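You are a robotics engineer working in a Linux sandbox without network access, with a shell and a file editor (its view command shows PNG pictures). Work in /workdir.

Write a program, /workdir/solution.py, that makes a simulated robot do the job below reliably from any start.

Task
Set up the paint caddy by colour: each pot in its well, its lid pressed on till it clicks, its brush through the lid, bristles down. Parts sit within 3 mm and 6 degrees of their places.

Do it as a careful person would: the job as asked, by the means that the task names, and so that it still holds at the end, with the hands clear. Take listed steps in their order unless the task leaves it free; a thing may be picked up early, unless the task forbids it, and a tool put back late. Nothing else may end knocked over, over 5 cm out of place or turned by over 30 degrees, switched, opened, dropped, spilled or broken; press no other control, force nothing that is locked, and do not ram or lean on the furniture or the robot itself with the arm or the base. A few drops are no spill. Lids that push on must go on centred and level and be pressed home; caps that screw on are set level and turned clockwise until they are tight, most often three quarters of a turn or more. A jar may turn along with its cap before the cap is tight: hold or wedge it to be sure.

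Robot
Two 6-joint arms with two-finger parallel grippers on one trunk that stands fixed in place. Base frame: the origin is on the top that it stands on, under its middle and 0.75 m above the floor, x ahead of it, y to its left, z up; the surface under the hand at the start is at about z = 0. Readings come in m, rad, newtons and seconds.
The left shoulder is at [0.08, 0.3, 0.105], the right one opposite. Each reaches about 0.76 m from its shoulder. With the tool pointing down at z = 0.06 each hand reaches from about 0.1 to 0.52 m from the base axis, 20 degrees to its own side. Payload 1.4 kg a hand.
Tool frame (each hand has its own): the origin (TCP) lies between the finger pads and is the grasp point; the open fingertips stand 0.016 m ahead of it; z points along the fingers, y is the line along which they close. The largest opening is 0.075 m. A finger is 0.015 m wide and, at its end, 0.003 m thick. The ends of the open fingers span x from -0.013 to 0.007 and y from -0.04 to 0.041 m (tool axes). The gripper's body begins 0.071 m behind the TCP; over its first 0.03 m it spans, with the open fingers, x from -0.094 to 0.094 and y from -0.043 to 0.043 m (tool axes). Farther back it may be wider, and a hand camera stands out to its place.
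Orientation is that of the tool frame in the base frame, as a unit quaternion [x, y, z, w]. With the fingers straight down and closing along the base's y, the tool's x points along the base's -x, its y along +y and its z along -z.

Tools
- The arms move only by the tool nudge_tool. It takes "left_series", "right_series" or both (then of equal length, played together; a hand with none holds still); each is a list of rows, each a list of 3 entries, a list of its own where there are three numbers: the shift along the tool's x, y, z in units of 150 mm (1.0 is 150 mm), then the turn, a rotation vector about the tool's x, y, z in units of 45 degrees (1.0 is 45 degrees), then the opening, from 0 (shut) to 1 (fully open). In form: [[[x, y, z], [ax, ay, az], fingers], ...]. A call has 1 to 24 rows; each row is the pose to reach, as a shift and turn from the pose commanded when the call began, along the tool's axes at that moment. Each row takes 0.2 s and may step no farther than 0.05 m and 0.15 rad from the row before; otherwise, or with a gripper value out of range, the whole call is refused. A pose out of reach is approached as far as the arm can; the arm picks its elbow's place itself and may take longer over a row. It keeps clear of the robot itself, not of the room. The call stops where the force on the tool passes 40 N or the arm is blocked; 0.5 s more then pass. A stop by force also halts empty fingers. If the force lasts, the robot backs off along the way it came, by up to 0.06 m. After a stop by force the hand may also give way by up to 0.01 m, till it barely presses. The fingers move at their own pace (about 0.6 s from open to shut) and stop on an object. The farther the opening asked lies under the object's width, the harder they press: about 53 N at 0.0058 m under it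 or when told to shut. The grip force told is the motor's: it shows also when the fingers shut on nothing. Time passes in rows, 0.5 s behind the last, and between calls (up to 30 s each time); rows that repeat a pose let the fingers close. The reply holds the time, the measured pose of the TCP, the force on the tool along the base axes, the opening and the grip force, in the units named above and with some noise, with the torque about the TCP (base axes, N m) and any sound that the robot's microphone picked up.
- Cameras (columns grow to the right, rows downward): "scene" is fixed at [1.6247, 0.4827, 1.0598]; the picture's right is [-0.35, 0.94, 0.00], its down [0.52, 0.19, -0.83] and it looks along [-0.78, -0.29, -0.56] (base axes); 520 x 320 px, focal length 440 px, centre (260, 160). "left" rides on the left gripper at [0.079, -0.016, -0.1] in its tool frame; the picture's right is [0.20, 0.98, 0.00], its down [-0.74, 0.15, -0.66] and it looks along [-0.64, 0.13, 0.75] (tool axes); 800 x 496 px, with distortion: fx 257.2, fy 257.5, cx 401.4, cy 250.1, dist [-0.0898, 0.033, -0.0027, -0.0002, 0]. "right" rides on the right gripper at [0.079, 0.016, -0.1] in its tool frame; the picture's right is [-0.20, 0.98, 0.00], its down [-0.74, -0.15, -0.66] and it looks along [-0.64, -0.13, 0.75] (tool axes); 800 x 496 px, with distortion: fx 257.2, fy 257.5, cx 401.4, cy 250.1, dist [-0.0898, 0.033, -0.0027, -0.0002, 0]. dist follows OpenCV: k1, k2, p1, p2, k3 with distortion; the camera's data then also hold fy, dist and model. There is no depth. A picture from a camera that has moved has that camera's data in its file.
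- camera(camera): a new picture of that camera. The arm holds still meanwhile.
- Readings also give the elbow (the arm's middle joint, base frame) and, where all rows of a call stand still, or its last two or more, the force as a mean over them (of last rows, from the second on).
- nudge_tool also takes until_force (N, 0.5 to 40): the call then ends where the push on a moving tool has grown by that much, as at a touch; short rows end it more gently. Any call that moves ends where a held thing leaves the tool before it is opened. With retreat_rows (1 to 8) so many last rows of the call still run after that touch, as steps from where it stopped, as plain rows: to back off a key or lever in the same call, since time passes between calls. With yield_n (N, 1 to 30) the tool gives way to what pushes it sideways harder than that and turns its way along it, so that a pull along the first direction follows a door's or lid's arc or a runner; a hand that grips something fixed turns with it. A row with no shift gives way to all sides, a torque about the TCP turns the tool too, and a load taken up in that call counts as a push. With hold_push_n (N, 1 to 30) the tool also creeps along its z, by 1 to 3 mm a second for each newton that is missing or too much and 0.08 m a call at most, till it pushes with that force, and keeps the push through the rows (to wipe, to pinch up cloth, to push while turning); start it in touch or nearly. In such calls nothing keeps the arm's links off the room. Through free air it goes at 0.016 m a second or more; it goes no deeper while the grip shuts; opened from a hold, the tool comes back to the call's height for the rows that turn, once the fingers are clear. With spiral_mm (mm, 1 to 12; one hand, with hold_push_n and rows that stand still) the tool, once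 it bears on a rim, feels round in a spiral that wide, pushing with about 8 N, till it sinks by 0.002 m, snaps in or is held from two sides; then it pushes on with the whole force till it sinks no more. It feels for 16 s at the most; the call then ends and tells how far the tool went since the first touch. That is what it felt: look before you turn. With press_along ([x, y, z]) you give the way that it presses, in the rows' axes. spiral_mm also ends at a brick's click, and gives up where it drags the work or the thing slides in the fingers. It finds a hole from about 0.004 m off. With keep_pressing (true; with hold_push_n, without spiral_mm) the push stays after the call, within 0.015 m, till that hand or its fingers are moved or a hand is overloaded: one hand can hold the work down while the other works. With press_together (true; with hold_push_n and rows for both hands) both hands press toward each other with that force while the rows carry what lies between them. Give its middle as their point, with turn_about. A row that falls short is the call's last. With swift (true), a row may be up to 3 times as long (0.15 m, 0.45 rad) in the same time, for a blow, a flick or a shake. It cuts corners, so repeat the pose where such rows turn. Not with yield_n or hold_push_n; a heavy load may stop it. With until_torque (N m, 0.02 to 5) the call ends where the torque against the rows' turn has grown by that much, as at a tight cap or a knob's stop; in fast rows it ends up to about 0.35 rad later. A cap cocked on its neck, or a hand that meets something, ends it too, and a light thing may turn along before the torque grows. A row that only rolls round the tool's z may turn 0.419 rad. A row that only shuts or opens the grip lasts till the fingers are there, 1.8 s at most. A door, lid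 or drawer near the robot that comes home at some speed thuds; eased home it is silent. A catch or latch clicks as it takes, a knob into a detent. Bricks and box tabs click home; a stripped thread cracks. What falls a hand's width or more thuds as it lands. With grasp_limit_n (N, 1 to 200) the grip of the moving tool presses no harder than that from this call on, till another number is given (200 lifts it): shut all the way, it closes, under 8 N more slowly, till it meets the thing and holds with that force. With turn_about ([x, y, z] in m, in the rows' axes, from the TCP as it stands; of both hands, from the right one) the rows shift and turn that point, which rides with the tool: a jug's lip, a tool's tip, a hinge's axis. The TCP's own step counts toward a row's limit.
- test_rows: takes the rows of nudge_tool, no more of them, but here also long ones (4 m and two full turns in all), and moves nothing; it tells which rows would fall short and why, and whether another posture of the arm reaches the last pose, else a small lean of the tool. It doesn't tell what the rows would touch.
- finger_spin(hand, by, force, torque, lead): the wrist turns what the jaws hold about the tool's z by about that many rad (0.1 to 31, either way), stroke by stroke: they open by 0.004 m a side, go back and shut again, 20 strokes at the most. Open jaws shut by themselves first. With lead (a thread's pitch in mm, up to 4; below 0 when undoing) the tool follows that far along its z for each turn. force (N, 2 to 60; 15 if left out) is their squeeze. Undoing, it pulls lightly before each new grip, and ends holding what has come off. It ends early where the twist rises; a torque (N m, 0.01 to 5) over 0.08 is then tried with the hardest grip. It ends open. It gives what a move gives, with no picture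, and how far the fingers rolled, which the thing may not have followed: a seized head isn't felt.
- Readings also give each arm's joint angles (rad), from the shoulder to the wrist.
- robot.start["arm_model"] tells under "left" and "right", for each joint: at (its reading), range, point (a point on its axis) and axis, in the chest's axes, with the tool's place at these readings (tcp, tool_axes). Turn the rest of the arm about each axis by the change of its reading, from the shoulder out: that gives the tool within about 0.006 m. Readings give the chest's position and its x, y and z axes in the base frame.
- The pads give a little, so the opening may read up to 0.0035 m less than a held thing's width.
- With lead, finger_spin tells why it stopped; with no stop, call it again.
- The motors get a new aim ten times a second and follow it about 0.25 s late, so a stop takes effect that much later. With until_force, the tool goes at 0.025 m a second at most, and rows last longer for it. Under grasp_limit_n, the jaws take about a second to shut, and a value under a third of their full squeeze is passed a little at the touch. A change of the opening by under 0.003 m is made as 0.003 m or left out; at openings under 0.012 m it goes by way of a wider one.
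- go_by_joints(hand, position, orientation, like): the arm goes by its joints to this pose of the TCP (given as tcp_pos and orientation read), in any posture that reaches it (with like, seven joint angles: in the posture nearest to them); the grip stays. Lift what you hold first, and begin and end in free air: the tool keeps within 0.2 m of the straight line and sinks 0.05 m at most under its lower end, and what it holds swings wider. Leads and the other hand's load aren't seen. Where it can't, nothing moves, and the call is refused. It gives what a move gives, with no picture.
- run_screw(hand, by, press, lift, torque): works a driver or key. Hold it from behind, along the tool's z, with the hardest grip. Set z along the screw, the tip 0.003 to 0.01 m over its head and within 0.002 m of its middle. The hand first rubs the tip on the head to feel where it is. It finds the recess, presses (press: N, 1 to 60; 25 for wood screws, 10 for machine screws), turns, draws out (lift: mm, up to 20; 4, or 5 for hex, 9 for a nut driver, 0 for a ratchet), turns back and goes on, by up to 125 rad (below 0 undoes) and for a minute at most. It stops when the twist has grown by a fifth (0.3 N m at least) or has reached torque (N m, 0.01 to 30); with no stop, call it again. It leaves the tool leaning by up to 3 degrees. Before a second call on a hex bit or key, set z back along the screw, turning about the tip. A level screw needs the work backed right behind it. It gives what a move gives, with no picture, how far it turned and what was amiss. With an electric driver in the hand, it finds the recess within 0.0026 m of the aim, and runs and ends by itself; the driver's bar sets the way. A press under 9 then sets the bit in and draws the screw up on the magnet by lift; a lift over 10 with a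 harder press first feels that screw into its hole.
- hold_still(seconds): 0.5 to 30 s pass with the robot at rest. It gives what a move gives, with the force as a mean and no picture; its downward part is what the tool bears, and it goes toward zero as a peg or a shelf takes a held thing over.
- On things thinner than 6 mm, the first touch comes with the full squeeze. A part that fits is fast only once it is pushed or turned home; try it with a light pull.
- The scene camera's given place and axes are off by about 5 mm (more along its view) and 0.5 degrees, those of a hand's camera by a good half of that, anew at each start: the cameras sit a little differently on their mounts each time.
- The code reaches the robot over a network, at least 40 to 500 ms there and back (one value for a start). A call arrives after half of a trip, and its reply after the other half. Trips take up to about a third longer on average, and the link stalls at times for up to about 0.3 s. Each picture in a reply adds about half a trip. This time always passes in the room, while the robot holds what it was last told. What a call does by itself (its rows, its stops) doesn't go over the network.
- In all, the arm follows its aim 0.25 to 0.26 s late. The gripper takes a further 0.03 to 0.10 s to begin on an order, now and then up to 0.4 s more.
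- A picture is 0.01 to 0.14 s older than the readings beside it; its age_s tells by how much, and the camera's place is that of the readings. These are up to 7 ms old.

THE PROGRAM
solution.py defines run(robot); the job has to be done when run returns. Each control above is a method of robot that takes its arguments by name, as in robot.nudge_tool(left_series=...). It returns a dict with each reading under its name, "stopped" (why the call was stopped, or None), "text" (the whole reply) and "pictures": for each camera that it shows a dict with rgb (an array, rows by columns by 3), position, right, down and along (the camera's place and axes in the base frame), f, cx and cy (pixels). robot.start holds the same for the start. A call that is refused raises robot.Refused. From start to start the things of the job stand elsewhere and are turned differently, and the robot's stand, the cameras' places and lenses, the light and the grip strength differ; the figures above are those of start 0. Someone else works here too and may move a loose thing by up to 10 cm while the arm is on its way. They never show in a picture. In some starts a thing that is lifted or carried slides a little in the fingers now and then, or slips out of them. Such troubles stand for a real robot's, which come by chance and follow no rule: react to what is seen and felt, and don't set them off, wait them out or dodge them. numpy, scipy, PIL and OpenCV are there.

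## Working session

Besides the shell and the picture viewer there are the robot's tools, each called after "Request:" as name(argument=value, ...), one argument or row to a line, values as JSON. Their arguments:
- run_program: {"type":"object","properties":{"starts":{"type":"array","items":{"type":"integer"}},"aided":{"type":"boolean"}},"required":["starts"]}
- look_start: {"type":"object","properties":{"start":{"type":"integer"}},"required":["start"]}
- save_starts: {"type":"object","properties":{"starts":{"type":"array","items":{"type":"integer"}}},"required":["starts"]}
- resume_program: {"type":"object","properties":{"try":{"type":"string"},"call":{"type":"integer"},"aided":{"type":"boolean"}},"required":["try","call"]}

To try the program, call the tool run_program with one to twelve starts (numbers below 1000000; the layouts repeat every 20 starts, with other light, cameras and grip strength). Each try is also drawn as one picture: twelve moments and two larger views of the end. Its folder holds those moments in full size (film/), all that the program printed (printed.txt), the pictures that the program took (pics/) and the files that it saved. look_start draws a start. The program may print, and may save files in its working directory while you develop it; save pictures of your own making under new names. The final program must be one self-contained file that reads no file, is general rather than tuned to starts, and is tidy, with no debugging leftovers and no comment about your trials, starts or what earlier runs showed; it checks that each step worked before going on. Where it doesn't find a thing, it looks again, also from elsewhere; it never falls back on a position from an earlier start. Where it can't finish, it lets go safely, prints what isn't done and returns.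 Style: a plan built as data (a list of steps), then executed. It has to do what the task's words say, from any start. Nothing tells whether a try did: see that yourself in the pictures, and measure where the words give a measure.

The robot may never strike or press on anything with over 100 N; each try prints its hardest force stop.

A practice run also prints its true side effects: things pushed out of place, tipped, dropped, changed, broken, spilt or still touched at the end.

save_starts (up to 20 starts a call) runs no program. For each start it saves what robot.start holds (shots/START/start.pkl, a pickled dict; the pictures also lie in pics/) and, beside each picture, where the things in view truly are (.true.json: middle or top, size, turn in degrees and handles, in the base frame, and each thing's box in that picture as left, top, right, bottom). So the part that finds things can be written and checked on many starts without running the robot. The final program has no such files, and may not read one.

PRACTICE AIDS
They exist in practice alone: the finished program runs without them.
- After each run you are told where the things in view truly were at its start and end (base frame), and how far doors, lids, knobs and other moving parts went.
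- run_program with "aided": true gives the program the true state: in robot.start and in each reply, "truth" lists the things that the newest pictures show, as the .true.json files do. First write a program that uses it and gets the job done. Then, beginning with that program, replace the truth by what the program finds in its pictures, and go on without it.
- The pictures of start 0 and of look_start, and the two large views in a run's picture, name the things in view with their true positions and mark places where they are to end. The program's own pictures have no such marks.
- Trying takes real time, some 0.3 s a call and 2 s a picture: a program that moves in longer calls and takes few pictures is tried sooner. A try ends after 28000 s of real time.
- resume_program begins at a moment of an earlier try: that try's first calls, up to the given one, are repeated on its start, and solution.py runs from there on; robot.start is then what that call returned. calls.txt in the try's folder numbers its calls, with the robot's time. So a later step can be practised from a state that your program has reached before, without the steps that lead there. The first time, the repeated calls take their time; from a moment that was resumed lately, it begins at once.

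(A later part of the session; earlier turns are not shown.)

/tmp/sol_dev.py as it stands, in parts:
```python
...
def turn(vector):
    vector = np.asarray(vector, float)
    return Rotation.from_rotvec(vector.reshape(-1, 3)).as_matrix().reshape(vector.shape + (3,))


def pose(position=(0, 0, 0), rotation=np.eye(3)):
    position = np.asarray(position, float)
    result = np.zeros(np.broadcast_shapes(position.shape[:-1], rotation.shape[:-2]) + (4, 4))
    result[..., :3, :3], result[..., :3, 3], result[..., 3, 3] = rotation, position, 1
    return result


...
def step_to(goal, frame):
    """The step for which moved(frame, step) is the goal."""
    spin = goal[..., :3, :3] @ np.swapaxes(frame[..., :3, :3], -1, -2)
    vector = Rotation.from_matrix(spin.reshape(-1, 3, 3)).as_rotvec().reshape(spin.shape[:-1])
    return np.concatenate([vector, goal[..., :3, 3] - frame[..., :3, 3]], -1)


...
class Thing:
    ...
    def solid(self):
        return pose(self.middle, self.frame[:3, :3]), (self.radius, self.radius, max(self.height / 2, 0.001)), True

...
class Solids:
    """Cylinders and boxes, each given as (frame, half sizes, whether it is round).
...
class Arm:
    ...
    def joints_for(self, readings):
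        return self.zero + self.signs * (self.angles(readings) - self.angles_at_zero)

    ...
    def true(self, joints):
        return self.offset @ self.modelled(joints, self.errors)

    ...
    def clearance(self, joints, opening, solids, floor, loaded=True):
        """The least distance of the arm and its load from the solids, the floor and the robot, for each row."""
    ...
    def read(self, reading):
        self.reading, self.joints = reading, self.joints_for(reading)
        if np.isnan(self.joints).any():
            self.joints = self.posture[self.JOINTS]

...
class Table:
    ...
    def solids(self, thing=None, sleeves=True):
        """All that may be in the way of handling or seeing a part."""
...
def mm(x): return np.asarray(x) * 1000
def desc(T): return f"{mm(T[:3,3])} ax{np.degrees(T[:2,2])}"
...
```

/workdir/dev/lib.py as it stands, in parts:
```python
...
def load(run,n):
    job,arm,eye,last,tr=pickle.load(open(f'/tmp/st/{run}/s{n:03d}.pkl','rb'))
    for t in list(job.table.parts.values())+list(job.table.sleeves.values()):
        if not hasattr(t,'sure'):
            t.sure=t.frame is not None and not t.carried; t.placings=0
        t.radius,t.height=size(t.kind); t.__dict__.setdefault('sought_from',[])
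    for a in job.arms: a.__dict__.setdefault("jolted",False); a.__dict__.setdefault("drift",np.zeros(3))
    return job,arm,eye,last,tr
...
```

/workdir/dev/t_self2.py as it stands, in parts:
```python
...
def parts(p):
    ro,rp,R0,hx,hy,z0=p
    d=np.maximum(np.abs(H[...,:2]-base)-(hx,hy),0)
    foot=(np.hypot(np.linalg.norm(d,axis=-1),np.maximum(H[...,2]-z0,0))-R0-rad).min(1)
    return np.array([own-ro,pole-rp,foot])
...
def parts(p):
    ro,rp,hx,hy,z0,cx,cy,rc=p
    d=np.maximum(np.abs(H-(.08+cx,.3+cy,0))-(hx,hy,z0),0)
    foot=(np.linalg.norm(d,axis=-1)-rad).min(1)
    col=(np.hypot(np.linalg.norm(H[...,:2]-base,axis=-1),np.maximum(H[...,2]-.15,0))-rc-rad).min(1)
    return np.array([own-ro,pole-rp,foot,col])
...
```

View /workdir/runs/024_start518/film.png

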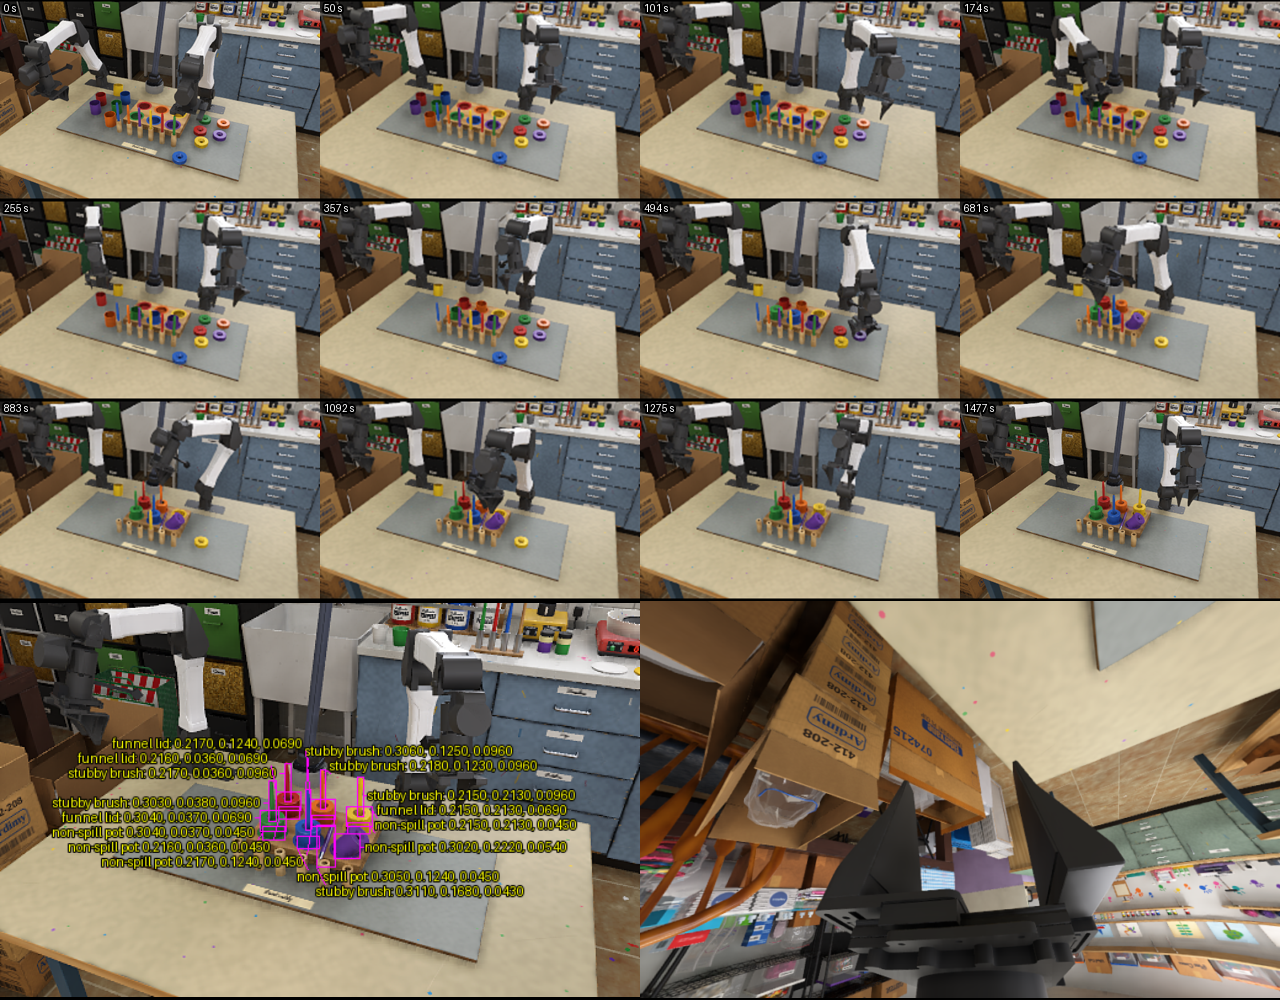

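```bash
cd /workdir; sed -n '25,110p' runs/024_start518/dbg.txt | cut -c1-200; echo ......; sed -n '440,482p' runs/024_start518/dbg.txt | cut -c1-200; echo ......; sed -n '578,650p' runs/024_start518/dbg.txt | cut -c1-200
```

```text
[33 p12 84s] sight left <15 s1.00 c0.04> off [-0.2  1.   1.2 -1.5  3.8 -2.9]
[33 p12 84s] sight left <319 s1.00 c0.83> off [-18.5  11.8  -0.6  -0.6  -4.    0.7]
[33 p12 84s] sight left <0 s0.00 c0.00> off [0. 0. 0. 0. 0. 0.]
[33 p12 84s] sight right <265 s1.00 c0.69> off [-4.8  2.8 -4.3  1.2 -2.4 -2.3]
[33 p12 84s] sight right <306 s0.94 c0.85> off [-8.2 -2.  -2.1  1.1 -2.3 -4. ]
[33 p12 84s] sight right <0 s0.00 c0.00> off [0. 0. 0. 0. 0. 0.]
[33 p12 84s] caddy [246.6 126.2  37. ] ax[0. 0.] ['red', 'orange', 'yellow', 'green', 'blue', 'purple'] [array([10.6, -1.7,  8.5, 49.9, 32. , -3.3, 16.2, 10.6,  2.6, -9.8, -1.3,  0.6,  1.5, -0.9, -1. 
[33 p12 84s] search red pot [ 228. -188.    9.] [0.  0.  1.  0.  0.7 0.  0.9 0.  0.  0.  0.  0. ] -> [ 229.5 -187.1    8.4] ax[-0. -0.] <82 s0.95 c0.96>
[33 p12 84s] search orange pot [356. -60.   9.] [0.  0.  0.  0.7 0.5 0.  1.  0.  0.  0.8 0.  0. ] -> [358.3 -59.    8. ] ax[-0. -0.] <87 s0.97 c1.00>
[33 p12 84s] search yellow pot [ 112. -160.    9.] [0.  0.  0.  0.  0.  0.  0.3 0.  0.  0.  0.  0. ] -> [ 118.8 -157.     7. ] ax[-11.6  -3. ] <50 s0.98 c0.57>
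[33 p12 84s] search yellow pot [328. 352.   9.] [0.1 0.  0.  0.  0.  0.  0.  0.  0.  0.  0.  0. ] -> [329.2 356.2   1.5] ax[-11.4  -5.6] <85 s0.94 c1.00>
[33 p12 84s] search green pot [264. -80.   9.] [0.  1.  0.  1.  0.8 0.  1.  0.  0.  1.  0.  0. ] -> [264.7 -79.1   9.5] ax[-0. -0.] <85 s0.96 c0.99>
[33 p12 84s] search blue pot [176. -80.   9.] [0.  0.8 0.  0.7 0.7 0.  1.  0.  0.  0.  0.  0. ] -> [176.5 -79.5   8.3] ax[-0. -0.] <90 s1.00 c1.00>
[33 p12 84s] search purple pot [ 304. -172.    9.] [0.  0.  1.  0.  0.7 0.  1.  0.  0.  1.  0.  0. ] -> [ 303.6 -172.9    8.5] ax[ 0. -0.] <78 s0.92 c0.94>
[33 p12 84s] search red lid [264. 332.   9.] [0. 0. 0. 1. 0. 0. 0. 0. 0. 1. 1. 1.] -> [262.4 331.5   8.9] ax[ 0. -0.] <70 s1.00 c1.00>
[33 p12 84s] search orange lid [ 196. -596.    9.] [ 0.   0.   0.   0.   0.   0.   0.  -0.1  0.   0.   0.   0. ] -> [ 194.6 -597.4    9.2] ax[-0.  0.] <8 s0.22 c0.53>
[33 p12 84s] search orange lid [ 196. -568.    9.] [ 0.   0.   0.   0.   0.   0.   0.  -0.1  0.   0.   0.   0. ] -> [ 198.8 -571.4    9. ] ax[ 0. -0.] <7 s0.19 c0.51>
[33 p12 84s] search yellow lid [ 100. -132.    9.] [0.  0.  0.  0.  0.  0.  0.5 0.  0.  0.  0.  0. ] -> [ 101.2 -132.9    9.1] ax[-0. -0.] <29 s0.83 c0.50>
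[33 p12 84s] search yellow lid [ 116. -152.    9.] [0.  0.  0.  0.  0.  0.  0.1 0.  0.  0.  0.  0. ] -> [ 113.6 -157.7    8.8] ax[-0.  0.] <12 s0.67 c0.26>
[33 p12 84s] search green lid [172. 332.   9.] [0. 0. 0. 0. 0. 0. 0. 0. 0. 1. 0. 0.] -> [174.8 331.9   9. ] ax[ 0. -0.] <65 s0.93 c1.00>
[33 p12 84s] search blue lid [448. 300.   9.] [0.8 0.  0.  0.  0.  0.  0.  0.  0.  0.  1.  0. ] -> [447.2 301.    8.4] ax[ 0. -0.] <70 s1.00 c1.00>
[33 p12 84s] search purple lid [260. 416.   9.] [0.8 0.  0.  1.  0.  0.  0.  0.  0.  0.  0.8 0.9] -> [262.5 416.4   8.7] ax[0. 0.] <67 s1.00 c0.96>
[33 p12 84s] search red brush [388. 204.   9.] [0.4 0.6 0.  0.4 0.  0.3 0.  0.  1.  0.7 0.3 0.3] -> [386.9 202.2   9. ] ax[0.  0.1] <49 s0.78 c0.58>
[33 p12 84s] search red brush [412. 196.   9.] [0.  0.3 0.  0.  0.  0.  0.  0.  0.  0.  0.  0.2] -> [395.4 199.6   9. ] ax[0.  0.1] <30 s0.73 c0.38>
[33 p12 84s] search red brush [352. 648.   9.] [0.4 0.  0.  0.  0.  0.  0.  0.  0.  0.  0.  0. ] -> [354.2 651.4   9. ] ax[-0. -0.] <49 s0.88 c0.52>
[33 p12 84s] search orange brush [388.  52.   9.] [0.  1.  0.4 0.8 0.  1.  0.  0.  1.  1.  0.  0. ] -> [386.4  50.1   8.9] ax[-0. -0.] <103 s0.95 c1.00>
[33 p12 84s] search yellow brush [388. 152.   9.] [0.5 0.9 0.  1.  0.  0.3 0.  0.  0.3 0.9 0.  1. ] -> [387.4 152.2   8.9] ax[0.  0.1] <86 s0.80 c1.00>
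[33 p12 84s] search green brush [384. 252.   9.] [1.  0.  0.  0.  0.  0.  0.  0.  0.  0.  0.4 0.4] -> [382.9 253.8   8.9] ax[-0.1 -0. ] <101 s0.94 c1.00>
[33 p12 84s] search blue brush [388.   0.   9.] [0.  0.8 0.4 0.  0.  1.  0.  0.  0.  0.  0.  0. ] -> [386.5   0.4   8.9] ax[-0. -0.] <100 s0.93 c1.00>
[33 p12 84s] search purple brush [388. 104.   9.] [ 0.   0.8  0.2 -0.2  0.   0.4  0.   0.   0.9  0.4  0.   0. ] -> [386.8 103.1   8.9] ax[ 0.  -0.1] <76 s0.70 c1.00>
[33 p12 84s] find orange lid
[33 p12 84s] go left 2 [[179.0, 259.0, 205.0], [169.0, 361.0, 205.0]]
[35 p13 94s] sight left <51 s1.00 c0.13> off [ 5.8  4.9 -0.5  1.6  1.7 -3.4]
[35 p13 94s] MOVED yellow pot [323.6 353.5  28.8] -> [291.3 344.3   7.3] ax[-0. -0.]
[35 p13 94s] search orange pot [176. 412.   9.] [-0.1] -> [172.2 412.1   9.7] ax[0. 0.] <24 s0.37 c0.72>
[35 p13 94s] search orange lid [176. 416.   9.] [1.] -> [174.7 416.2   9.2] ax[ 0. -0.] <70 s1.00 c1.00>
[35 p13 94s] search red brush [388. 200.   9.] [1.] -> [387.1 201.    8.9] ax[-0. -0.] <100 s0.93 c1.00>
[35 p13 94s] find yellow lid
[35 p13 94s] go left 2 [[170.0, 359.0, 205.0], [169.0, 360.0, 205.0]]
[37 p14 97s] sight left <52 s1.00 c0.14> off [ 4.4  4.9 -0.1  1.3  0.4 -2.8]
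[37 p14 97s] find yellow lid
[37 p14 97s] go left 2 [[169.0, 359.0, 205.0], [345.0, 453.0, 203.0]]
[39 p15 101s] sight left <13 s1.00 c0.03> off [ 0.4  0.8  0.6 -1.   1.2 -2.5]
[39 p15 101s] search yellow pot [332. 360.   9.] [-0.2] -> [330.7 360.3   8.8] ax[0. 0.] <19 s0.31 c0.69>
[39 p15 101s] search yellow lid [332. 356.   9.] [0.7] -> [330.4 356.2   8.3] ax[ 0. -0.] <38 s1.00 c0.54>
[39 p15 101s] find yellow lid
[39 p15 101s] go left 2 [[342.0, 452.0, 202.0], [305.0, 414.0, 210.0]]
[40 p15 105s] go right 2 [[303.0, -409.0, 210.0], [215.0, 95.0, 202.0]]
[43 p16 112s] sight right <336 s1.00 c0.88> off [ 3.4  1.7  1.1 -0.6  0.5  0.9]
[43 p16 112s] GONE yellow pot <0 s0.00 c0.56>
[43 p16 112s] find yellow lid
[43 p16 112s] go right 3 [[214.0, 90.0, 203.0], [136.0, -96.0, 201.0], [75.0, -125.0, 204.0]]
[45 p17 118s] sight right <292 s0.92 c0.82> off [8.7 1.2 0.1 1.9 1.8 4.4]
[45 p17 118s] find yellow lid
[45 p17 118s] go right 2 [[74.0, -122.0, 205.0], [305.0, -414.0, 210.0]]
[47 p17 126s] go left 2 [[305.0, 414.0, 209.0], [366.0, 190.0, 202.0]]
[49 p18 129s] sight left <29 s1.00 c0.08> off [ 3.1  0.7 -0.4 -1.2  1.6 -2.3]
[49 p18 129s] find yellow lid
[49 p18 129s] go left 2 [[362.0, 192.0, 203.0], [392.0, 475.0, 206.0]]
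[51 p19 136s] sight left <0 s0.00 c0.00> off [0. 0. 0. 0. 0. 0.]
[51 p19 136s] find yellow lid
[51 p19 136s] go left 2 [[393.0, 473.0, 207.0], [305.0, 414.0, 210.0]]
[52 p19 140s] go right 2 [[301.0, -412.0, 209.0], [102.0, 122.0, 204.0]]
[55 p20 148s] sight right <157 s1.00 c0.41> off [13.1  7.4  1.8 -0.1  1.6  1.1]
[55 p20 148s] search yellow lid [320. 332.   9.] [-0.2] -> [332.3 355.    9. ] ax[ 0. -0.] <62 s1.00 c0.89>
[55 p20 148s] choose green pot [264.7 -79.1   9.5] ax[-0. -0.] right cost 7.2 tilt 20.0 yaw 45.0  [290.9  38.4  17. ]
[55 p20 148s] go right 2 [[102.0, 118.0, 205.0], [262.0, -82.0, 112.0]]
[57 p21 156s] sight right <298 s0.93 c0.84> off [-5.4  2.8 -4.6 -0.2 -1.5 -1.8]
[57 p21 156s] pick green pot [264.1 -78.7   9. ] ax[-0.  0.] change [-0.2 -0.1 -0.  -0.7  0.4 -0.5] hand off [-6.3  6.7 19.  -0.4  1.7 55.4]
[58 p21 158s]    turn [-0.3  0.5 50.6] [ 0.9  5.  -0.8] [0.4 2.  0.6]
[59 p21 159s]    sink 40.4 [ 0.1 -0.6 40.5] [ 2.2  3.4 -2.7] [0.4 1.6 0.8]
[60 p21 160s]    sink 34.9 [ 0.1  0.5 36.6] [ 5.6  0.6 -4.5] [0.2 1.6 1.5]
[61 p21 161s]    sink 32.7 [-0.2 -0.4 31.5] [ 7.9  1.5 -6. ] [1.1 0.5 1.4]
[62 p21 162s]    sink 19.5 [-0.1  0.8 21.4] [15.  -6.6 -3.3] [-0.1  0.9  1.2]
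[63 p21 163s]    sink 9.4 [ 0.6  1.  10.8] [16.1 -8.3 -5.2] [-0.3 -0.1  0.8]
[64 p21 164s]    sink 0.0 [-1.1 -0.5  0.2] [11.9 -3.3 -6. ] [-0.3  0.1  0.8]
[65 p21 165s] gap 47.6
[66 p21 167s] gap 47.6
[66 p21 167s] go right 2 [[260.0, -83.0, 123.0], [289.0, 34.0, 152.0]]
[67 p21 170s] gap 47.6
[68 p22 170s] sight right <318 s1.00 c0.83> off [-0.2  5.2  4.  -2.8  0.1 -0.7]
[68 p22 170s] load green pot <58 s0.98 c0.66> swell 0.07 slip [-3.5 16.3  1.4  0.4 -0.1  1.1]
[68 p22 170s] hover green pot [ 3.5 -2.7 88.7] ax[-0.2  0.3] TRUE mid [307.  34. 134.] tilt 1 mine-true [-12.7   1.8  -0.3]
[70 p23 172s] sight right <276 s0.97 c0.74> off [ 1.   2.4  3.3 -2.3  0.6  0.3]
[70 p23 172s] near green pot [ 0.4 -3.8 39.2] ax[0.5 1.2] TRUE mid [305.  33.  85.] tilt 1 mine-true [-15.3   2.9  -0.7]
[71 p23 173s]    turn [ 0.5  0.9 32.7] [4.  0.1 4.3] [1.7 3.8 1.6]
......
[327 p64 552s] placed red lid True home True TRUE mid [216.  37.  69.] tilt 0 mine-true [-12.9   0.7  -0.3]
[327 p64 552s] CHECKPOINT 327
[327 p64 552s] choose orange lid [173.6 416.9  10.4] ax[ 0. -0.] left cost 7.7 tilt 15.0 yaw 75.0  [202.1 125.9  60.5]
[327 p64 552s] go left 3 [[200.0, 42.0, 117.0], [300.0, 218.0, 122.0], [173.0, 414.0, 73.0]]
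[330 p65 561s] sight left <0 s0.00 c0.00> off [0. 0. 0. 0. 0. 0.]
[330 p65 561s] pick orange lid [175.3 415.4  10.6] ax[ 0. -0.] change [ 0.1 -0.1 -0.   1.7 -1.5  0.2] hand off [-1.  13.9 -8.9 -1.7  0.8 42.7]
[331 p65 563s]    turn [-1.3 -0.6 36.5] [ 0.2  1.6 -1.5] [-0.7  0.7  0.2]
[332 p65 564s]    sink 26.3 [ 1.2 -0.5 27.9] [  3.  -11.3  -4.2] [ 0.1 -0.4  1.3]
[333 p65 564s]    turn [ 0.9 -0.3 21.9] [ 1.4 -2.6 -1.9] [-0.2  0.1  0.2]
[334 p65 565s]    sink 18.2 [ 0.4  0.  18.2] [ 1.2 -3.   0.9] [-0.3 -0.1  0.4]
[335 p65 566s]    sink 6.2 [-0.2 -0.1  6.7] [ 1.  -3.4  3.7] [-0.5  0.2  0. ]
[336 p65 567s]    sink 0.0 [-0.1  0.3 -0.7] [ 0.9 -3.1  0.9] [-0.5 -0.9  0.9]
[337 p65 569s] gap 54.2
[338 p65 571s] gap 54.2
[338 p65 571s] go left 2 [[176.0, 413.0, 102.0], [200.0, 128.0, 138.0]]
[340 p65 578s] gap 54.2
[341 p66 578s] sight left <253 s0.91 c0.42> off [-7.3  8.2 -2.2 -0.2  0.1  1.1]
[341 p66 578s] load orange lid <36 s1.00 c0.51> swell -0.05 slip [ -4.3 -19.4   1.1  -0.8   0.2  -0.8]
[341 p66 578s] verify orange pot <9 s0.90 c0.20>
[341 p66 578s] hover orange lid [ 1.   1.9 55. ] ax[-1.7  0.2] TRUE mid [216. 126. 124.] tilt 2 mine-true [-13.1   1.8  -0.3]
[343 p67 580s] sight left <266 s0.92 c0.44> off [-7.9  7.1  3.3  0.5  0.8  1.2]
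[343 p67 580s] near orange lid [-1.   1.9 39.2] ax[-0.4 -0.2] TRUE mid [214. 126. 108.] tilt 2 mine-true [-12.1   2.8   1.3]
[344 p67 582s]    turn [-0.1 -1.7 31.8] [ 1.1  3.6 -4.8] [ 0.2 -0.4  1. ]
[345 p67 582s]    sink 22.2 [-0.5  0.1 22. ] [ 4.9  8.9 -0.5] [ 0.1 -1.2  0.5]
[346 p67 583s]    sink 16.8 [ 0.1  0.2 16.4] [5.6 6.6 4.2] [-0.1 -0.1  0.1]
[347 p67 584s]    sink 12.4 [ 0.1 -0.3 12.9] [ 4.3  7.  -2.2] [-0.1  0.3  1. ]
[348 p67 585s]    sink 8.9 [-0.4 -0.   9. ] [ 4.4  7.  -2.2] [0.3 0.5 0.5]
[349 p67 586s]    sink 5.0 [0.2 0.1 5. ] [ 4.3  7.1 -2.2] [-0.5  0.   0. ]
[350 p67 587s]    sink 1.0 [-0.4  0.1  1. ] [ 4.4  7.  -2.2] [0.4 0.5 1.3]
[350 p67 587s] left 3.0 orange lid 
[350 p67 587s] gap 54.2
[351 p67 589s] press 15 [-1.3  0.4  0. ] ax[ 0.7 -0.5] [-1.   1.5 11.7] 4
[352 p67 590s] press 20 [-2.1 -0.1 -0.6] ax[ 0.7 -0.4] [ 1.4  0.8 19.8] 4
[353 p67 591s] REPLY nudge_tool None ['heard: snap']
[353 p67 591s] press 25 [-3.   0.8 -3.7] ax[ 1.1 -0.7] [-0.9  0.4 23.2] 5
[357 p68 596s] sight left <346 s0.94 c0.56> off [-7.3  5.6 -0.6 -0.1  0.2  1.4]
[357 p68 596s] check orange lid [0.8 0.5 0.1] ax[-0. -0.] <36 s0.95 c0.54>
[357 p68 596s] placed orange lid True home True TRUE mid [216. 125.  69.] tilt 0 mine-true [-13.1   1.4  -0.3]
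[357 p68 596s] CHECKPOINT 357
[357 p68 596s] choose green brush [382.9 253.8   8.9] ax[-0.1 -0. ] left cost 4.8 tilt 30.0 yaw -22.0  [290.9  38.4  21. ]
[357 p68 596s] go left 3 [[201.0, 128.0, 123.0], [289.0, 139.0, 170.0], [378.0, 256.0, 204.0]]
[359 p69 601s] sight left <39 s1.00 c0.05> off [ 4.5 -5.7  2.2  0.8  1.9 -0.8]
[359 p69 601s] pick green brush [384.9 251.8   8.9] ax[-0.   0.1] change [-2.   0.4 -0.   2.  -1.8 -0. ] hand off [ 4.2 15.2  5.  -7.1  1.5 62.6]
......
[427 p78 677s] placed blue brush True home True TRUE mid [306. 125.  96.] tilt 1 mine-true [-13.9   2.1  -0.4]
[427 p78 677s] CHECKPOINT 427
[427 p78 677s] choose purple brush [386.8 103.1   8.9] ax[ 0.  -0.1] left cost 5.7 tilt 25.0 yaw -68.0  [290.3 214.4  21. ]
[427 p78 677s] go left 2 [[286.0, 133.0, 215.0], [385.0, 107.0, 204.0]]
[429 p79 681s] sight left <76 s1.00 c0.10> off [ 2.8 10.3 -2.6  0.6  0.8  0.8]
[429 p79 681s] pick purple brush [385.8 103.7   8.9] ax[0.1 0.1] change [-3.7  0.3  0.  -0.9  1.1 -0. ] hand off [ -1.  -17.4   4.3   0.9  -0.3  66.1]
[430 p79 682s]    turn [-1.5 -0.3 59.1] [8.4 5.9 0.2] [-2.   0.6 -1.4]
[431 p79 684s]    turn [-0.5  0.2 50.5] [ 9.7 14.7 -3.2] [ 1.  -0.7  0.7]
[432 p79 684s]    turn [-0.2 -0.2 41.9] [-0.8  7.2 -1.5] [ 2.9 -1.8  1.8]
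[433 p79 686s]    sink 29.9 [-0.3  0.8 30.3] [ 0.2  8.9 -1.8] [ 0.5 -0.3  0. ]
[434 p79 687s]    sink 18.3 [ 0.6 -0.9 18.6] [-0.8  7.2 -1.5] [ 2.9 -1.4  1.5]
[435 p79 688s]    sink 6.6 [0.2 0.2 7. ] [-3.   4.1 -0.9] [ 3.2 -2.7  2.5]
[436 p79 689s]    sink 0.0 [-0.9 -0.3 -0.6] [-0.8  7.1 -1.5] [ 3.  -0.2  0.8]
[437 p79 690s] gap 9.6
[438 p79 692s] gap 9.6
[438 p79 692s] go left 2 [[385.0, 108.0, 215.0], [286.0, 215.0, 248.0]]
[439 p79 695s] gap 9.6
[440 p80 695s] sight left <138 s0.88 c0.21> off [5.7 6.  7.  1.1 1.3 0.2]
[440 p80 695s] load purple brush <59 s0.94 c0.54> swell 0.03 slip [ 3.3 -0.8 -1.5 -1.5  0.  -1.8]
[440 p80 695s] hover purple brush [-1.4 -4.3 99.2] ax[0.5 0.6] TRUE mid [306. 209. 193.] tilt 1 mine-true [-16.4   1.9   1.9]
[442 p81 697s] sight left <169 s0.89 c0.26> off [5.5 5.5 4.8 0.7 0.9 0. ]
[442 p81 697s] near purple brush [-3.6 -0.4 78.9] ax[ 0.9 -0.1] TRUE mid [304. 212. 172.] tilt 0 mine-true [-15.4   2.5   2.3]
[443 p81 699s]    turn [ 0.5 -1.8 51.9] [-3.9 -5.4 -3.1] [1.7 0.1 1.7]
[444 p81 700s]    sink 43.8 [ 5.2 -3.3 49.9] [-16.7 -28.3   1.5] [ 0.4 -0.3  5.3]
[445 p81 701s]    turn [ 4.8 -3.9 49.3] [-16.1 -28.5  -0.4] [-0.7  0.   4.6]
[446 p81 702s]    turn [ 5.5 -3.5 48.5] [-16.3 -25.9   1.7] [-1.2  0.   7.1]
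[447 p81 703s]    turn [ 6.5 -4.1 47.4] [-15.8 -25.9  -0.2] [-2.1  0.5 10.1]
[448 p81 704s]    turn [10.5 -8.4 44.6] [-26.  -26.8  -2.2] [-0.5 -1.6  7.5]
[449 p81 705s]    sink 39.8 [ 9.9 -8.1 44.2] [-35.6 -35.8   6.6] [ 1.8 -4.2  6.2]
[450 p81 706s]    sink 39.6 [ 6.3 -5.8 44.8] [-42.7 -34.2  19.9] [ 1.8 -2.7  6. ]
[451 p81 707s]    sink 36.8 [ 3.8 -4.6 44. ] [-57.4 -42.3  31.9] [ 1.2 -3.7  7.3]
[452 p81 708s]    sink 36.0 [10.3  5.8 30.4] [-37.9 -54.2  54.6] [ 1.  -2.5  1. ]
[453 p81 709s]    sink 22.4 [11.5  3.7 27. ] [-23.8 -72.   30.7] [ 0.3 -1.   1.3]
[454 p81 710s]    sink 19.0 [ 9.2 -0.9 23.4] [-17.5 -76.5   2.9] [ 2.9 -1.   3.5]
[455 p81 711s]    sink 15.4 [ 2.6 -0.2 17. ] [-11.5 -63.   -4.7] [ 2.2 -0.4  1.8]
[456 p81 712s]    sink 9.0 [ 5.7 -1.7  6.4] [-10.3 -65.4 -12.6] [2.4 0.5 1.4]
[457 p81 713s]    sink 0.0 [ 6.1 -2.5  2.6] [-12.6 -71.5 -15. ] [ 1.4 -0.2  1.3]
[458 p81 714s]    sink 0.0 [ 5.4 -2.2  1.9] [ -9.9 -70.  -16.7] [2.5 0.5 1.9]
[459 p81 715s]    sink 0.0 [ 4.9 -1.7  1.5] [-10.1 -68.  -14.8] [ 3.  -0.6  2.9]
[460 p81 716s]    sink 0.0 [ 2.4 -1.2 -0.1] [ -9.3 -65.8 -16.6] [1.5 0.1 1.3]
[461 p81 717s]    sink -0.1 [ 1.8 -0.2 -0.1] [ -7.6 -64.1 -14.3] [ 2.6 -1.5  1.4]
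[462 p81 718s]    sink -0.1 [ 1.5 -1.  -0.1] [ -9.  -63.9 -16.6] [ 1.7 -1.2  2.6]
[463 p81 719s]    sink -0.1 [-1.8  1.3 -1.2] [ -4.1 -53.8 -13.8] [1.6 0.2 0.6]
[464 p82 719s] sight left <232 s0.92 c0.34> off [ 4.2  3.6  3.4 -1.4  1.  -0.7]
[464 p82 719s] check purple lid [0. 0. 0.] ax[0. 0.] <0 s0.00 c0.21>
[464 p82 719s] thread purple brush miss [ 3.2 -2.7  0. ] lid [0. 0.]
[464 p82 719s] pause purple brush [ 0.9  0.4 20.2] ax[-3.1  0.1] TRUE mid [312. 212. 116.] tilt 16 mine-true [-27.5   5.1  -0.2]
[465 p82 720s]    turn [-0.   0.5 15.4] [ 1.6 -5.7 -5. ] [ 0.  -1.  -1.3]
[466 p82 722s]    sink 8.5 [ 1.8 -0.2 15.5] [  0.7 -15.9  -6.9] [-1.8  0.   4.9]
[467 p82 722s]    turn [ 2.  -0.1 14.8] [ -2.2 -17.8  -5.4] [-1.9  0.6  7.8]
[468 p82 723s]    turn [ 2.5 -0.5 13.8] [ -8.  -18.4   2. ] [-3.   0.6 11. ]
[468 p82 723s] left 13.8 purple brush BLOCKED
[468 p82 723s] gap 9.6
[469 p82 726s] go left 2 [[284.0, 217.0, 245.0], [284.0, 217.0, 247.0]]
[470 p82 727s] gap 9.6
[471 p83 727s] sight left <128 s0.86 c0.20> off [ 5.1  9.3  1.4 -0.4  0.3  0.3]
[471 p83 727s] load purple brush <30 s0.49 c0.53> swell -0.17 slip [   5.1 -131.4   -2.    -0.6    0.7    0.1]
[471 p83 727s] load purple brush <61 s0.84 c0.63> swell -0.01 slip [ -12.6 -427.1    3.6    9.3    0.6   16.3]
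[471 p83 727s] CHECKPOINT 471
[471 p83 727s] TROUBLE None
[471 p83 727s] gap 9.6
[471 p83 727s] gap 9.6
[472 p83 729s] gap 9.6
[473 p83 730s]    sink 100.6 [-2.   1.5 99.5] [ 5.5 13.9  2.6] [ 1.3 -0.2  2.8]
[475 p83 732s] find purple brush
[475 p83 732s] go left 3 [[286.0, 216.0, 253.0], [249.0, 216.0, 303.0], [227.0, 243.0, 207.0]]
[477 p84 736s] sight left <135 s0.83 c0.22> off [11.8  5.4  5.5  0.5  0.6  0.4]
[477 p84 736s] GONE purple brush <0 s0.00 c0.74>
[477 p84 736s] find purple brush
[477 p84 736s] go left 2 [[226.0, 243.0, 208.0], [305.0, 414.0, 211.0]]
[478 p84 740s] go right 3 [[307.0, -413.0, 210.0], [372.0, -216.0, 240.0], [216.0, 94.0, 201.0]]
[481 p85 747s] sight right <326 s0.92 c0.48> off [ 1.8  0.8  0.1 -0.1 -0.4  0.3]
[481 p85 747s] check purple lid [-2.   4.2  0.1] ax[ 0. -0.] <10 s0.32 c0.44>
```

```bash
cd /workdir; grep -nE 'choose (yellow|purple) (pot|lid)|placed (yellow|purple) (pot|lid)|choose .* lid|placed .* lid' runs/024_start518/dbg.txt | cut -c1-200; cat dev/strip.py; ls runs/024_start518/film
```

```text
157:[106 p28 214s] choose purple pot [ 302.4 -172.1   10.3] ax[ 0. -0.] right cost 11.7 tilt 40.0 yaw 30.0  [290.3 214.4  17. ]
189:[131 p32 249s] placed purple pot True home True TRUE mid [304. 213.  45.] tilt 0 mine-true [-13.9   1.7  -0.1]
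294:[213 p48 393s] choose green lid [174.8 331.1   8.8] ax[0. 0.] left cost 8.1 tilt 15.0 yaw 53.0  [290.6  38.   60.5]
331:[245 p52 438s] placed green lid True home True TRUE mid [303.  37.  69.] tilt 0 mine-true [-12.6   1.7  -0.3]
333:[245 p52 438s] choose blue lid [447.2 301.    8.4] ax[ 0. -0.] left cost 7.8 tilt 15.0 yaw 0.0  [290.1 126.4  60.5]
369:[274 p56 481s] placed blue lid True home True TRUE mid [303.  37.  69.] tilt 0 mine-true [-13.   89.5  -0.3]
371:[274 p56 481s] choose purple lid [263.  418.3   9.2] ax[-0. -0.] left cost 7.5 tilt 15.0 yaw 30.0  [290.2 214.5  60.5]
404:[300 p60 516s] placed purple lid True home True TRUE mid [277. 330.  17.] tilt 0 mine-true [  13.3 -115.1   51.6]
406:[300 p60 516s] choose red lid [263.  331.3   8.8] ax[ 0. -0.] left cost 7.6 tilt 15.0 yaw 15.0  [203.2  37.9  60.5]
440:[327 p64 552s] placed red lid True home True TRUE mid [216.  37.  69.] tilt 0 mine-true [-12.9   0.7  -0.3]
442:[327 p64 552s] choose orange lid [173.6 416.9  10.4] ax[ 0. -0.] left cost 7.7 tilt 15.0 yaw 75.0  [202.1 125.9  60.5]
477:[357 p68 596s] placed orange lid True home True TRUE mid [216. 125.  69.] tilt 0 mine-true [-13.1   1.4  -0.3]
986:[660 p128 1136s] choose yellow pot [ 119.5 -156.2    1.2] ax[-12.1   2.1] right cost 12.3 tilt 35.0 yaw 142.0  [202.3 214.1  17. ]
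992:[663 p129 1144s] choose yellow pot [ 119.  -156.6    4.5] ax[-12.8  -1. ] right cost 13.0 tilt 35.0 yaw 158.0  [202.3 214.1  17. ]
1022:[688 p133 1179s] placed yellow pot True home True TRUE mid [216. 212.  45.] tilt 0 mine-true [-14.    1.7  -0.4]
1024:[688 p133 1179s] choose yellow lid [332.3 354.9   8.7] ax[0. 0.] left cost 9.2 tilt 15.0 yaw 15.0  [202.2 213.9  60.5]
1062:[718 p137 1227s] placed yellow lid True home True TRUE mid [215. 212.  69.] tilt 0 mine-true [-13.7   1.7  -0.4]
import sys,glob,cv2,numpy as np,json
d=glob.glob('/workdir/runs/'+sys.argv[1]+'*')[0]; a,b=int(sys.argv[2]),int(sys.argv[3])
fs=sorted(glob.glob(d+'/pics/*_right.png')+glob.glob(d+'/pics/*_left.png'),key=lambda p:int(p.split('/')[-1].split('_')[0]))
print(len(fs))
tiles=[]
for f in fs[a:b or None]:
    im=cv2.imread(f)[:330,200:600]
    im=cv2.resize(im,(200,165),interpolation=cv2.INTER_AREA)
    cv2.putText(im,f.split('/')[-1][:-4],(3,14),0,0.45,(255,255,255),1)
    tiles.append(im)
while len(tiles)%8: tiles.append(tiles[0]*0)
cv2.imwrite('/tmp/strip.png',np.vstack([np.hstack(tiles[i:i+8]) for i in range(0,len(tiles),8)]))
00_0s.png
01_50s.png
02_101s.png
03_174s.png
04_255s.png
05_357s.png
06_494s.png
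07_681s.png
08_883s.png
09_1092s.png
10_1275s.png
11_1477s.png
```

```bash
cd /workdir; sed -n '371,410p' runs/024_start518/dbg.txt | cut -c1-200; ls runs/024_start518/pics | sed -n '1,5p'; python3 dev/strip.py 024_start518 57 81
```

```text
[274 p56 481s] choose purple lid [263.  418.3   9.2] ax[-0. -0.] left cost 7.5 tilt 15.0 yaw 30.0  [290.2 214.5  60.5]
[274 p56 481s] go left 3 [[284.0, 128.0, 120.0], [306.0, 233.0, 125.0], [261.0, 417.0, 72.0]]
[276 p57 487s] sight left <0 s0.00 c0.00> off [0. 0. 0. 0. 0. 0.]
[276 p57 487s] pick purple lid [262.8 416.5   9.2] ax[ 0. -0.] change [-0.1  0.1  0.  -0.2 -1.7 -0. ] hand off [-3.3 13.8  0.7 -0.8  0.1 41.7]
[277 p57 488s]    turn [ 0.1  1.  36.7] [ 3.8  3.6 -0.1] [1.  0.4 0.5]
[278 p57 489s]    sink 26.4 [ 0.7 -0.3 26.7] [ 5.8 -8.2 -8.1] [ 1.1 -0.1  1.1]
[279 p57 490s]    turn [ 0.2  0.3 20.7] [-2.7  6.  -4.5] [-0.1 -0.1  1.4]
[280 p57 492s]    sink 8.7 [0.4 0.1 9.5] [-2.   4.4 -7. ] [ 0.  -0.2  1.3]
[281 p57 492s]    sink 0.0 [-0.6 -0.4 -0.2] [-2.   4.4 -7. ] [-0.8 -0.3  1.1]
[282 p57 494s] gap 55.8
[283 p57 496s] gap 55.8
[283 p57 496s] go left 2 [[260.0, 415.0, 100.0], [287.0, 216.0, 139.0]]
[284 p57 500s] gap 55.8
[285 p58 500s] sight left <263 s0.99 c0.51> off [-1.  -0.3 -2.6 -0.6 -0.1  0. ]
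[285 p58 500s] load purple lid <45 s0.90 c0.37> swell -0.01 slip [-3.7 -2.9  1.  -0.3  0.3 -1.2]
[285 p58 500s] verify purple pot <12 s1.00 c0.24>
[285 p58 500s] hover purple lid [ 0.5  1.5 57.4] ax[-0.6 -0.2] TRUE mid [277. 330.  17.] tilt 0 mine-true [  13.7 -114.   109.1]
[287 p59 502s] sight left <269 s0.99 c0.52> off [-2.4 -0.3 -1.2 -0.3 -0.   0.3]
[287 p59 502s] near purple lid [-1.   1.5 39.5] ax[-0.2 -0.2] TRUE mid [277. 330.  17.] tilt 0 mine-true [  12.  -113.8   91.3]
[288 p59 503s]    turn [ 0.9 -0.3 32. ] [ 4.   2.8 -3.2] [0.6 0.9 1.5]
[289 p59 504s]    sink 22.3 [-0.2 -0.  21.8] [ 4.   2.8 -3.2] [-0.1 -0.7  0.4]
[290 p59 505s]    sink 16.7 [-0.2 -0.  16.8] [ 4.   2.8 -3.2] [-0.4  0.1  1.3]
[291 p59 506s]    sink 12.8 [-0.2  0.2 13.1] [ 3.9  2.8 -3.2] [-0.8 -0.2  1.8]
[292 p59 507s]    sink 9.1 [0.2 0.3 9.1] [ 3.7  2.9 -1.2] [-0.6 -1.   1.4]
[293 p59 508s]    sink 5.1 [-0.2  0.1  4.7] [ 6.   2.3 -3. ] [0.5 0.2 0.4]
[294 p59 509s]    sink 0.7 [-0.3 -0.   0.3] [ 6.   2.3 -3. ] [0.4 0.6 0.9]
[294 p59 509s] left 2.3 purple lid 
[294 p59 509s] gap 55.8
[295 p59 510s] press 15 [-1.   0.3 -0.3] ax[ 0.4 -0.3] [-0.4  0.9 13. ] 2
[296 p59 512s] REPLY nudge_tool None ['heard: snap']
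[296 p59 512s] press 20 [-1.1 -0.  -1.9] ax[ 0.4 -0.3] [-0.3  0.2 20.3] 3
[300 p60 516s] sight left <251 s0.99 c0.48> off [-1.1  0.2  0.2 -0.   0.3  0.8]
[300 p60 516s] check purple lid [ 0.1  0.3 -0. ] ax[-0.  0.] <39 s0.97 c0.57>
[300 p60 516s] placed purple lid True home True TRUE mid [277. 330.  17.] tilt 0 mine-true [  13.3 -115.1   51.6]
[300 p60 516s] CHECKPOINT 300
[300 p60 516s] choose red lid [263.  331.3   8.8] ax[ 0. -0.] left cost 7.6 tilt 15.0 yaw 15.0  [203.2  37.9  60.5]
[300 p60 516s] go left 2 [[286.0, 217.0, 117.0], [260.0, 331.0, 72.0]]
[302 p61 520s] sight left <66 s0.73 c0.15> off [ 7.8  6.4  4.1  0.5  0.7 -0.6]
[302 p61 520s] pick red lid [262.5 332.    9.5] ax[-0. -0.] change [ 0.  -0.1 -0.  -0.5  0.7  0.7] hand off [-11.3   7.4 -17.7  -1.5  -3.2  41.1]
[303 p61 522s]    turn [ 1.7  0.  38.4] [ 1.  -6.7 -2.1] [ 0.6 -0.9 -0.1]
000_left.json
000_left.png
000_right.json
000_right.png
000_scene.json
169
```

View /tmp/strip.png

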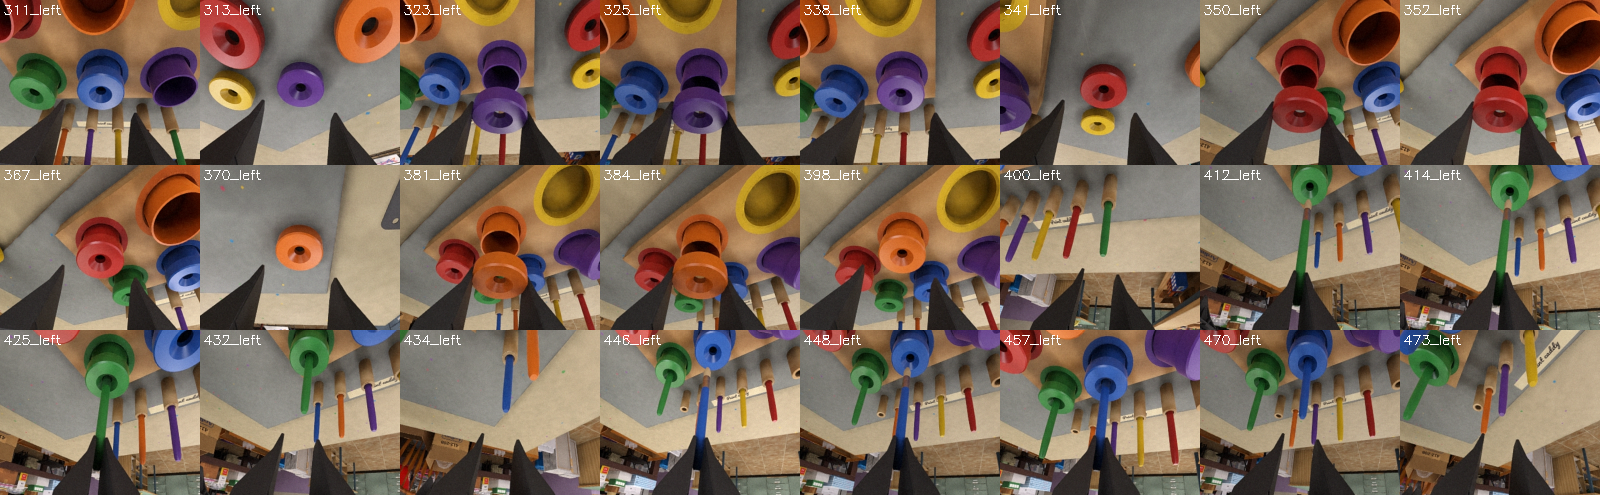

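```bash
cd /workdir; python3 - <<'E'
import cv2,numpy as np
d='runs/024_start518/pics/'
ims=[cv2.imread(d+f'{n}_left.png') for n in (338,341,350,367)]
cv2.imwrite('/tmp/a.png',np.vstack([np.hstack([i[:380] for i in ims[:2]]),np.hstack([i[:380] for i in ims[2:]])]))
E
cat > dev/t_route.py <<'E'
import pickle,sys,numpy as np
exec(compile(open('/tmp/sol_dev.py').read(),'dev','exec'))
d='/workdir/runs/024_start518/'
job,_,st=pickle.load(open(d+'ck_0300.pkl','rb')); start,log=pickle.load(open(d+'log.pkl','rb'))
arm=job.arms[0]; T=job.table; arm.offset=np.eye(4)
for n in range(296,303):
    name,kw,r=log[n]; print(n+1,name,len(kw.get('left_series',[])),r.get('left_tcp_pos'),r.get('left_ft_force'),r.get('left_finger_gap'),r.get('heard'),r['time'])
name,kw,r=log[300]
cmds=np.array([arm.command@pose(np.array(s)*.15,turn(np.array(ro)*np.pi/4)) for s,ro,g in kw['left_series']])
J=arm.joints_for(cmds); lid=T.parts['lid','purple']; print('lid',desc(lid.frame),'here',desc(arm.here),'cmd-read',mm(step_to(arm.command,arm.reading)))
for j in J:
    tool=arm.true(j); print(mm(tool[:3,3]),'yaw %.0f'%np.degrees(np.arctan2(-tool[1,0],-tool[0,0])),'room %.1f'%mm(arm.clearance(j[None],.075,T.solids(),0)[0]),'lid %.1f'%mm(arm.clearance(j[None],.075,Solids([lid.solid()]),0)[0]))
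E
python3 dev/t_route.py
```

```text
297 nudge_tool 6 [0.3009, 0.2084, 0.0836] [0.8, 0.0, 5.4] 0.0558 None 513.5
298 nudge_tool 1 [0.2992, 0.2092, 0.0811] [-0.8, 0.6, 0.7] 0.0748 None 514.6
299 nudge_tool 4 [0.299, 0.2094, 0.1201] [-0.1, 0.5, -1.8] 0.0748 None 516.1Traceback (most recent call last):
  File "/workdir/dev/t_route.py", line 7, in <module>
    name,kw,r=log[n]; print(n+1,name,len(kw.get('left_series',[])),r.get('left_tcp_pos'),r.get('left_ft_force'),r.get('left_finger_gap'),r.get('heard'),r['time'])
                                                                                                                                                        ~^^^^^^^^
KeyError: 'time'
```

View /tmp/a.png

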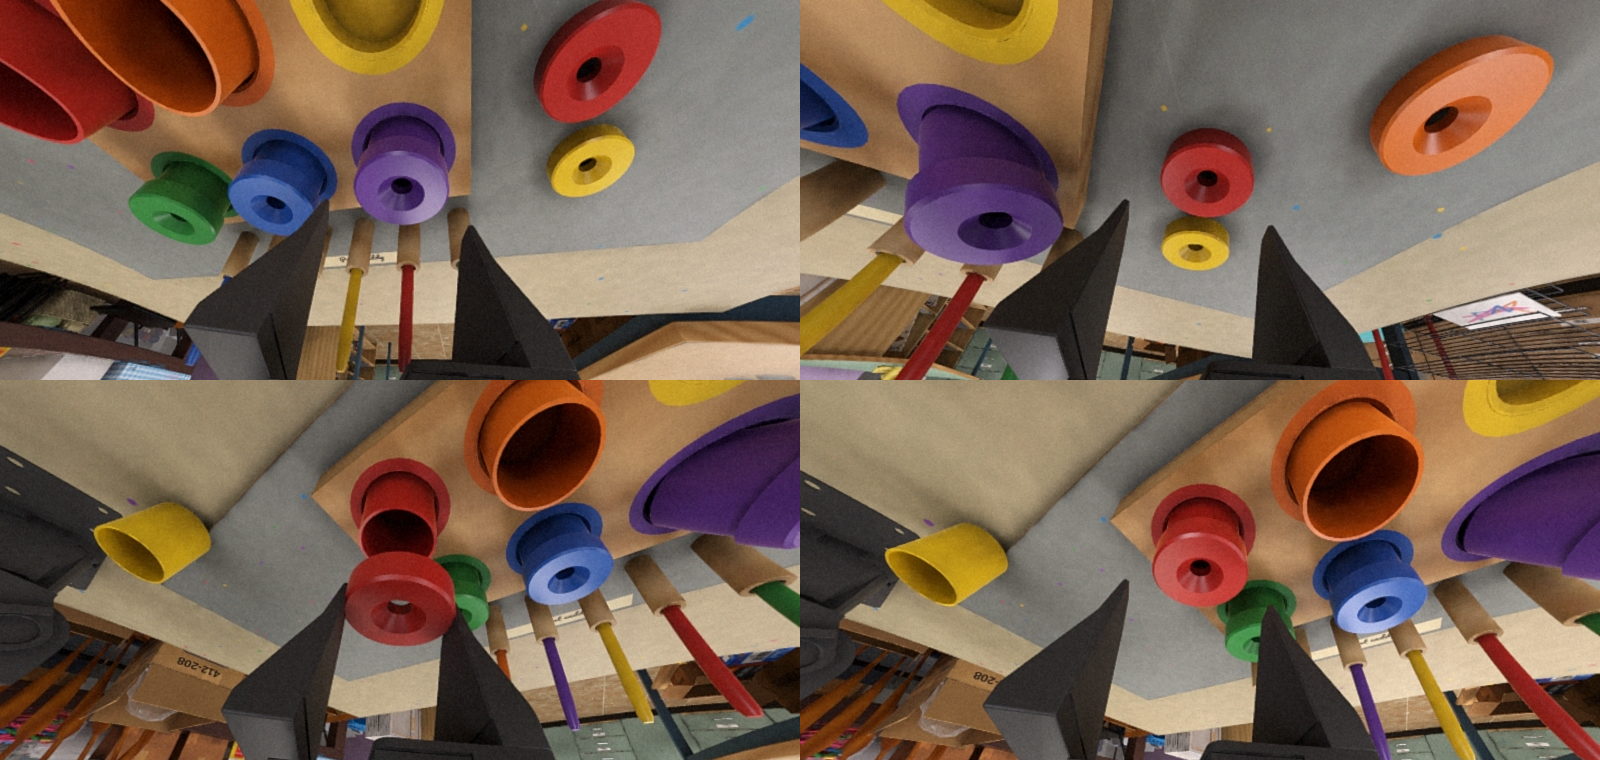

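```bash
cd /workdir; sed -i "s/r\['time'\])/r.get('time'))/" dev/t_route.py; python3 dev/t_route.py
```

```text
297 nudge_tool 6 [0.3009, 0.2084, 0.0836] [0.8, 0.0, 5.4] 0.0558 None 513.5
298 nudge_tool 1 [0.2992, 0.2092, 0.0811] [-0.8, 0.6, 0.7] 0.0748 None 514.6
299 nudge_tool 4 [0.299, 0.2094, 0.1201] [-0.1, 0.5, -1.8] 0.0748 None 516.1
300 camera 0 None None None None None
301 nudge_tool 11 [0.2756, 0.3291, 0.0744] [0.3, -1.5, -0.2] 0.0748 None 520.4
302 camera 0 None None None None None
303 nudge_tool 1 [0.2782, 0.3327, 0.0717] [0.6, -0.9, -0.1] 0.0748 None 522.0
lid [290.3 214.9  60.5] ax[-0.  0.] here [285.5 217.  117.1] ax[12.1 -5.2] cmd-read [ -4.4 -11.8   0.2  -0.3  -0.7   6.1]
[285.9 223.7 114.9] yaw -21 room 22.0 lid 22.0
[286.  232.6 111.8] yaw -18 room 18.5 lid 18.5
[285.5 245.  107.5] yaw -14 room 14.1 lid 14.1
[283.9 260.6 101.8] yaw -9 room 8.4 lid 8.4
[280.8 277.8  95.2] yaw -4 room 1.8 lid 1.8
[276.3 294.3  88.5] yaw 2 room 7.7 lid 7.7
[271.3 308.2  82.4] yaw 7 room 19.6 lid 19.6
[266.8 318.5  77.7] yaw 10 room 28.9 lid 28.9
[263.3 325.5  74.3] yaw 13 room 33.0 lid 36.2
[260.5 330.7  71.7] yaw 15 room 31.8 lid 38.1
[260.5 330.7  71.7] yaw 15 room 31.8 lid 38.1
```

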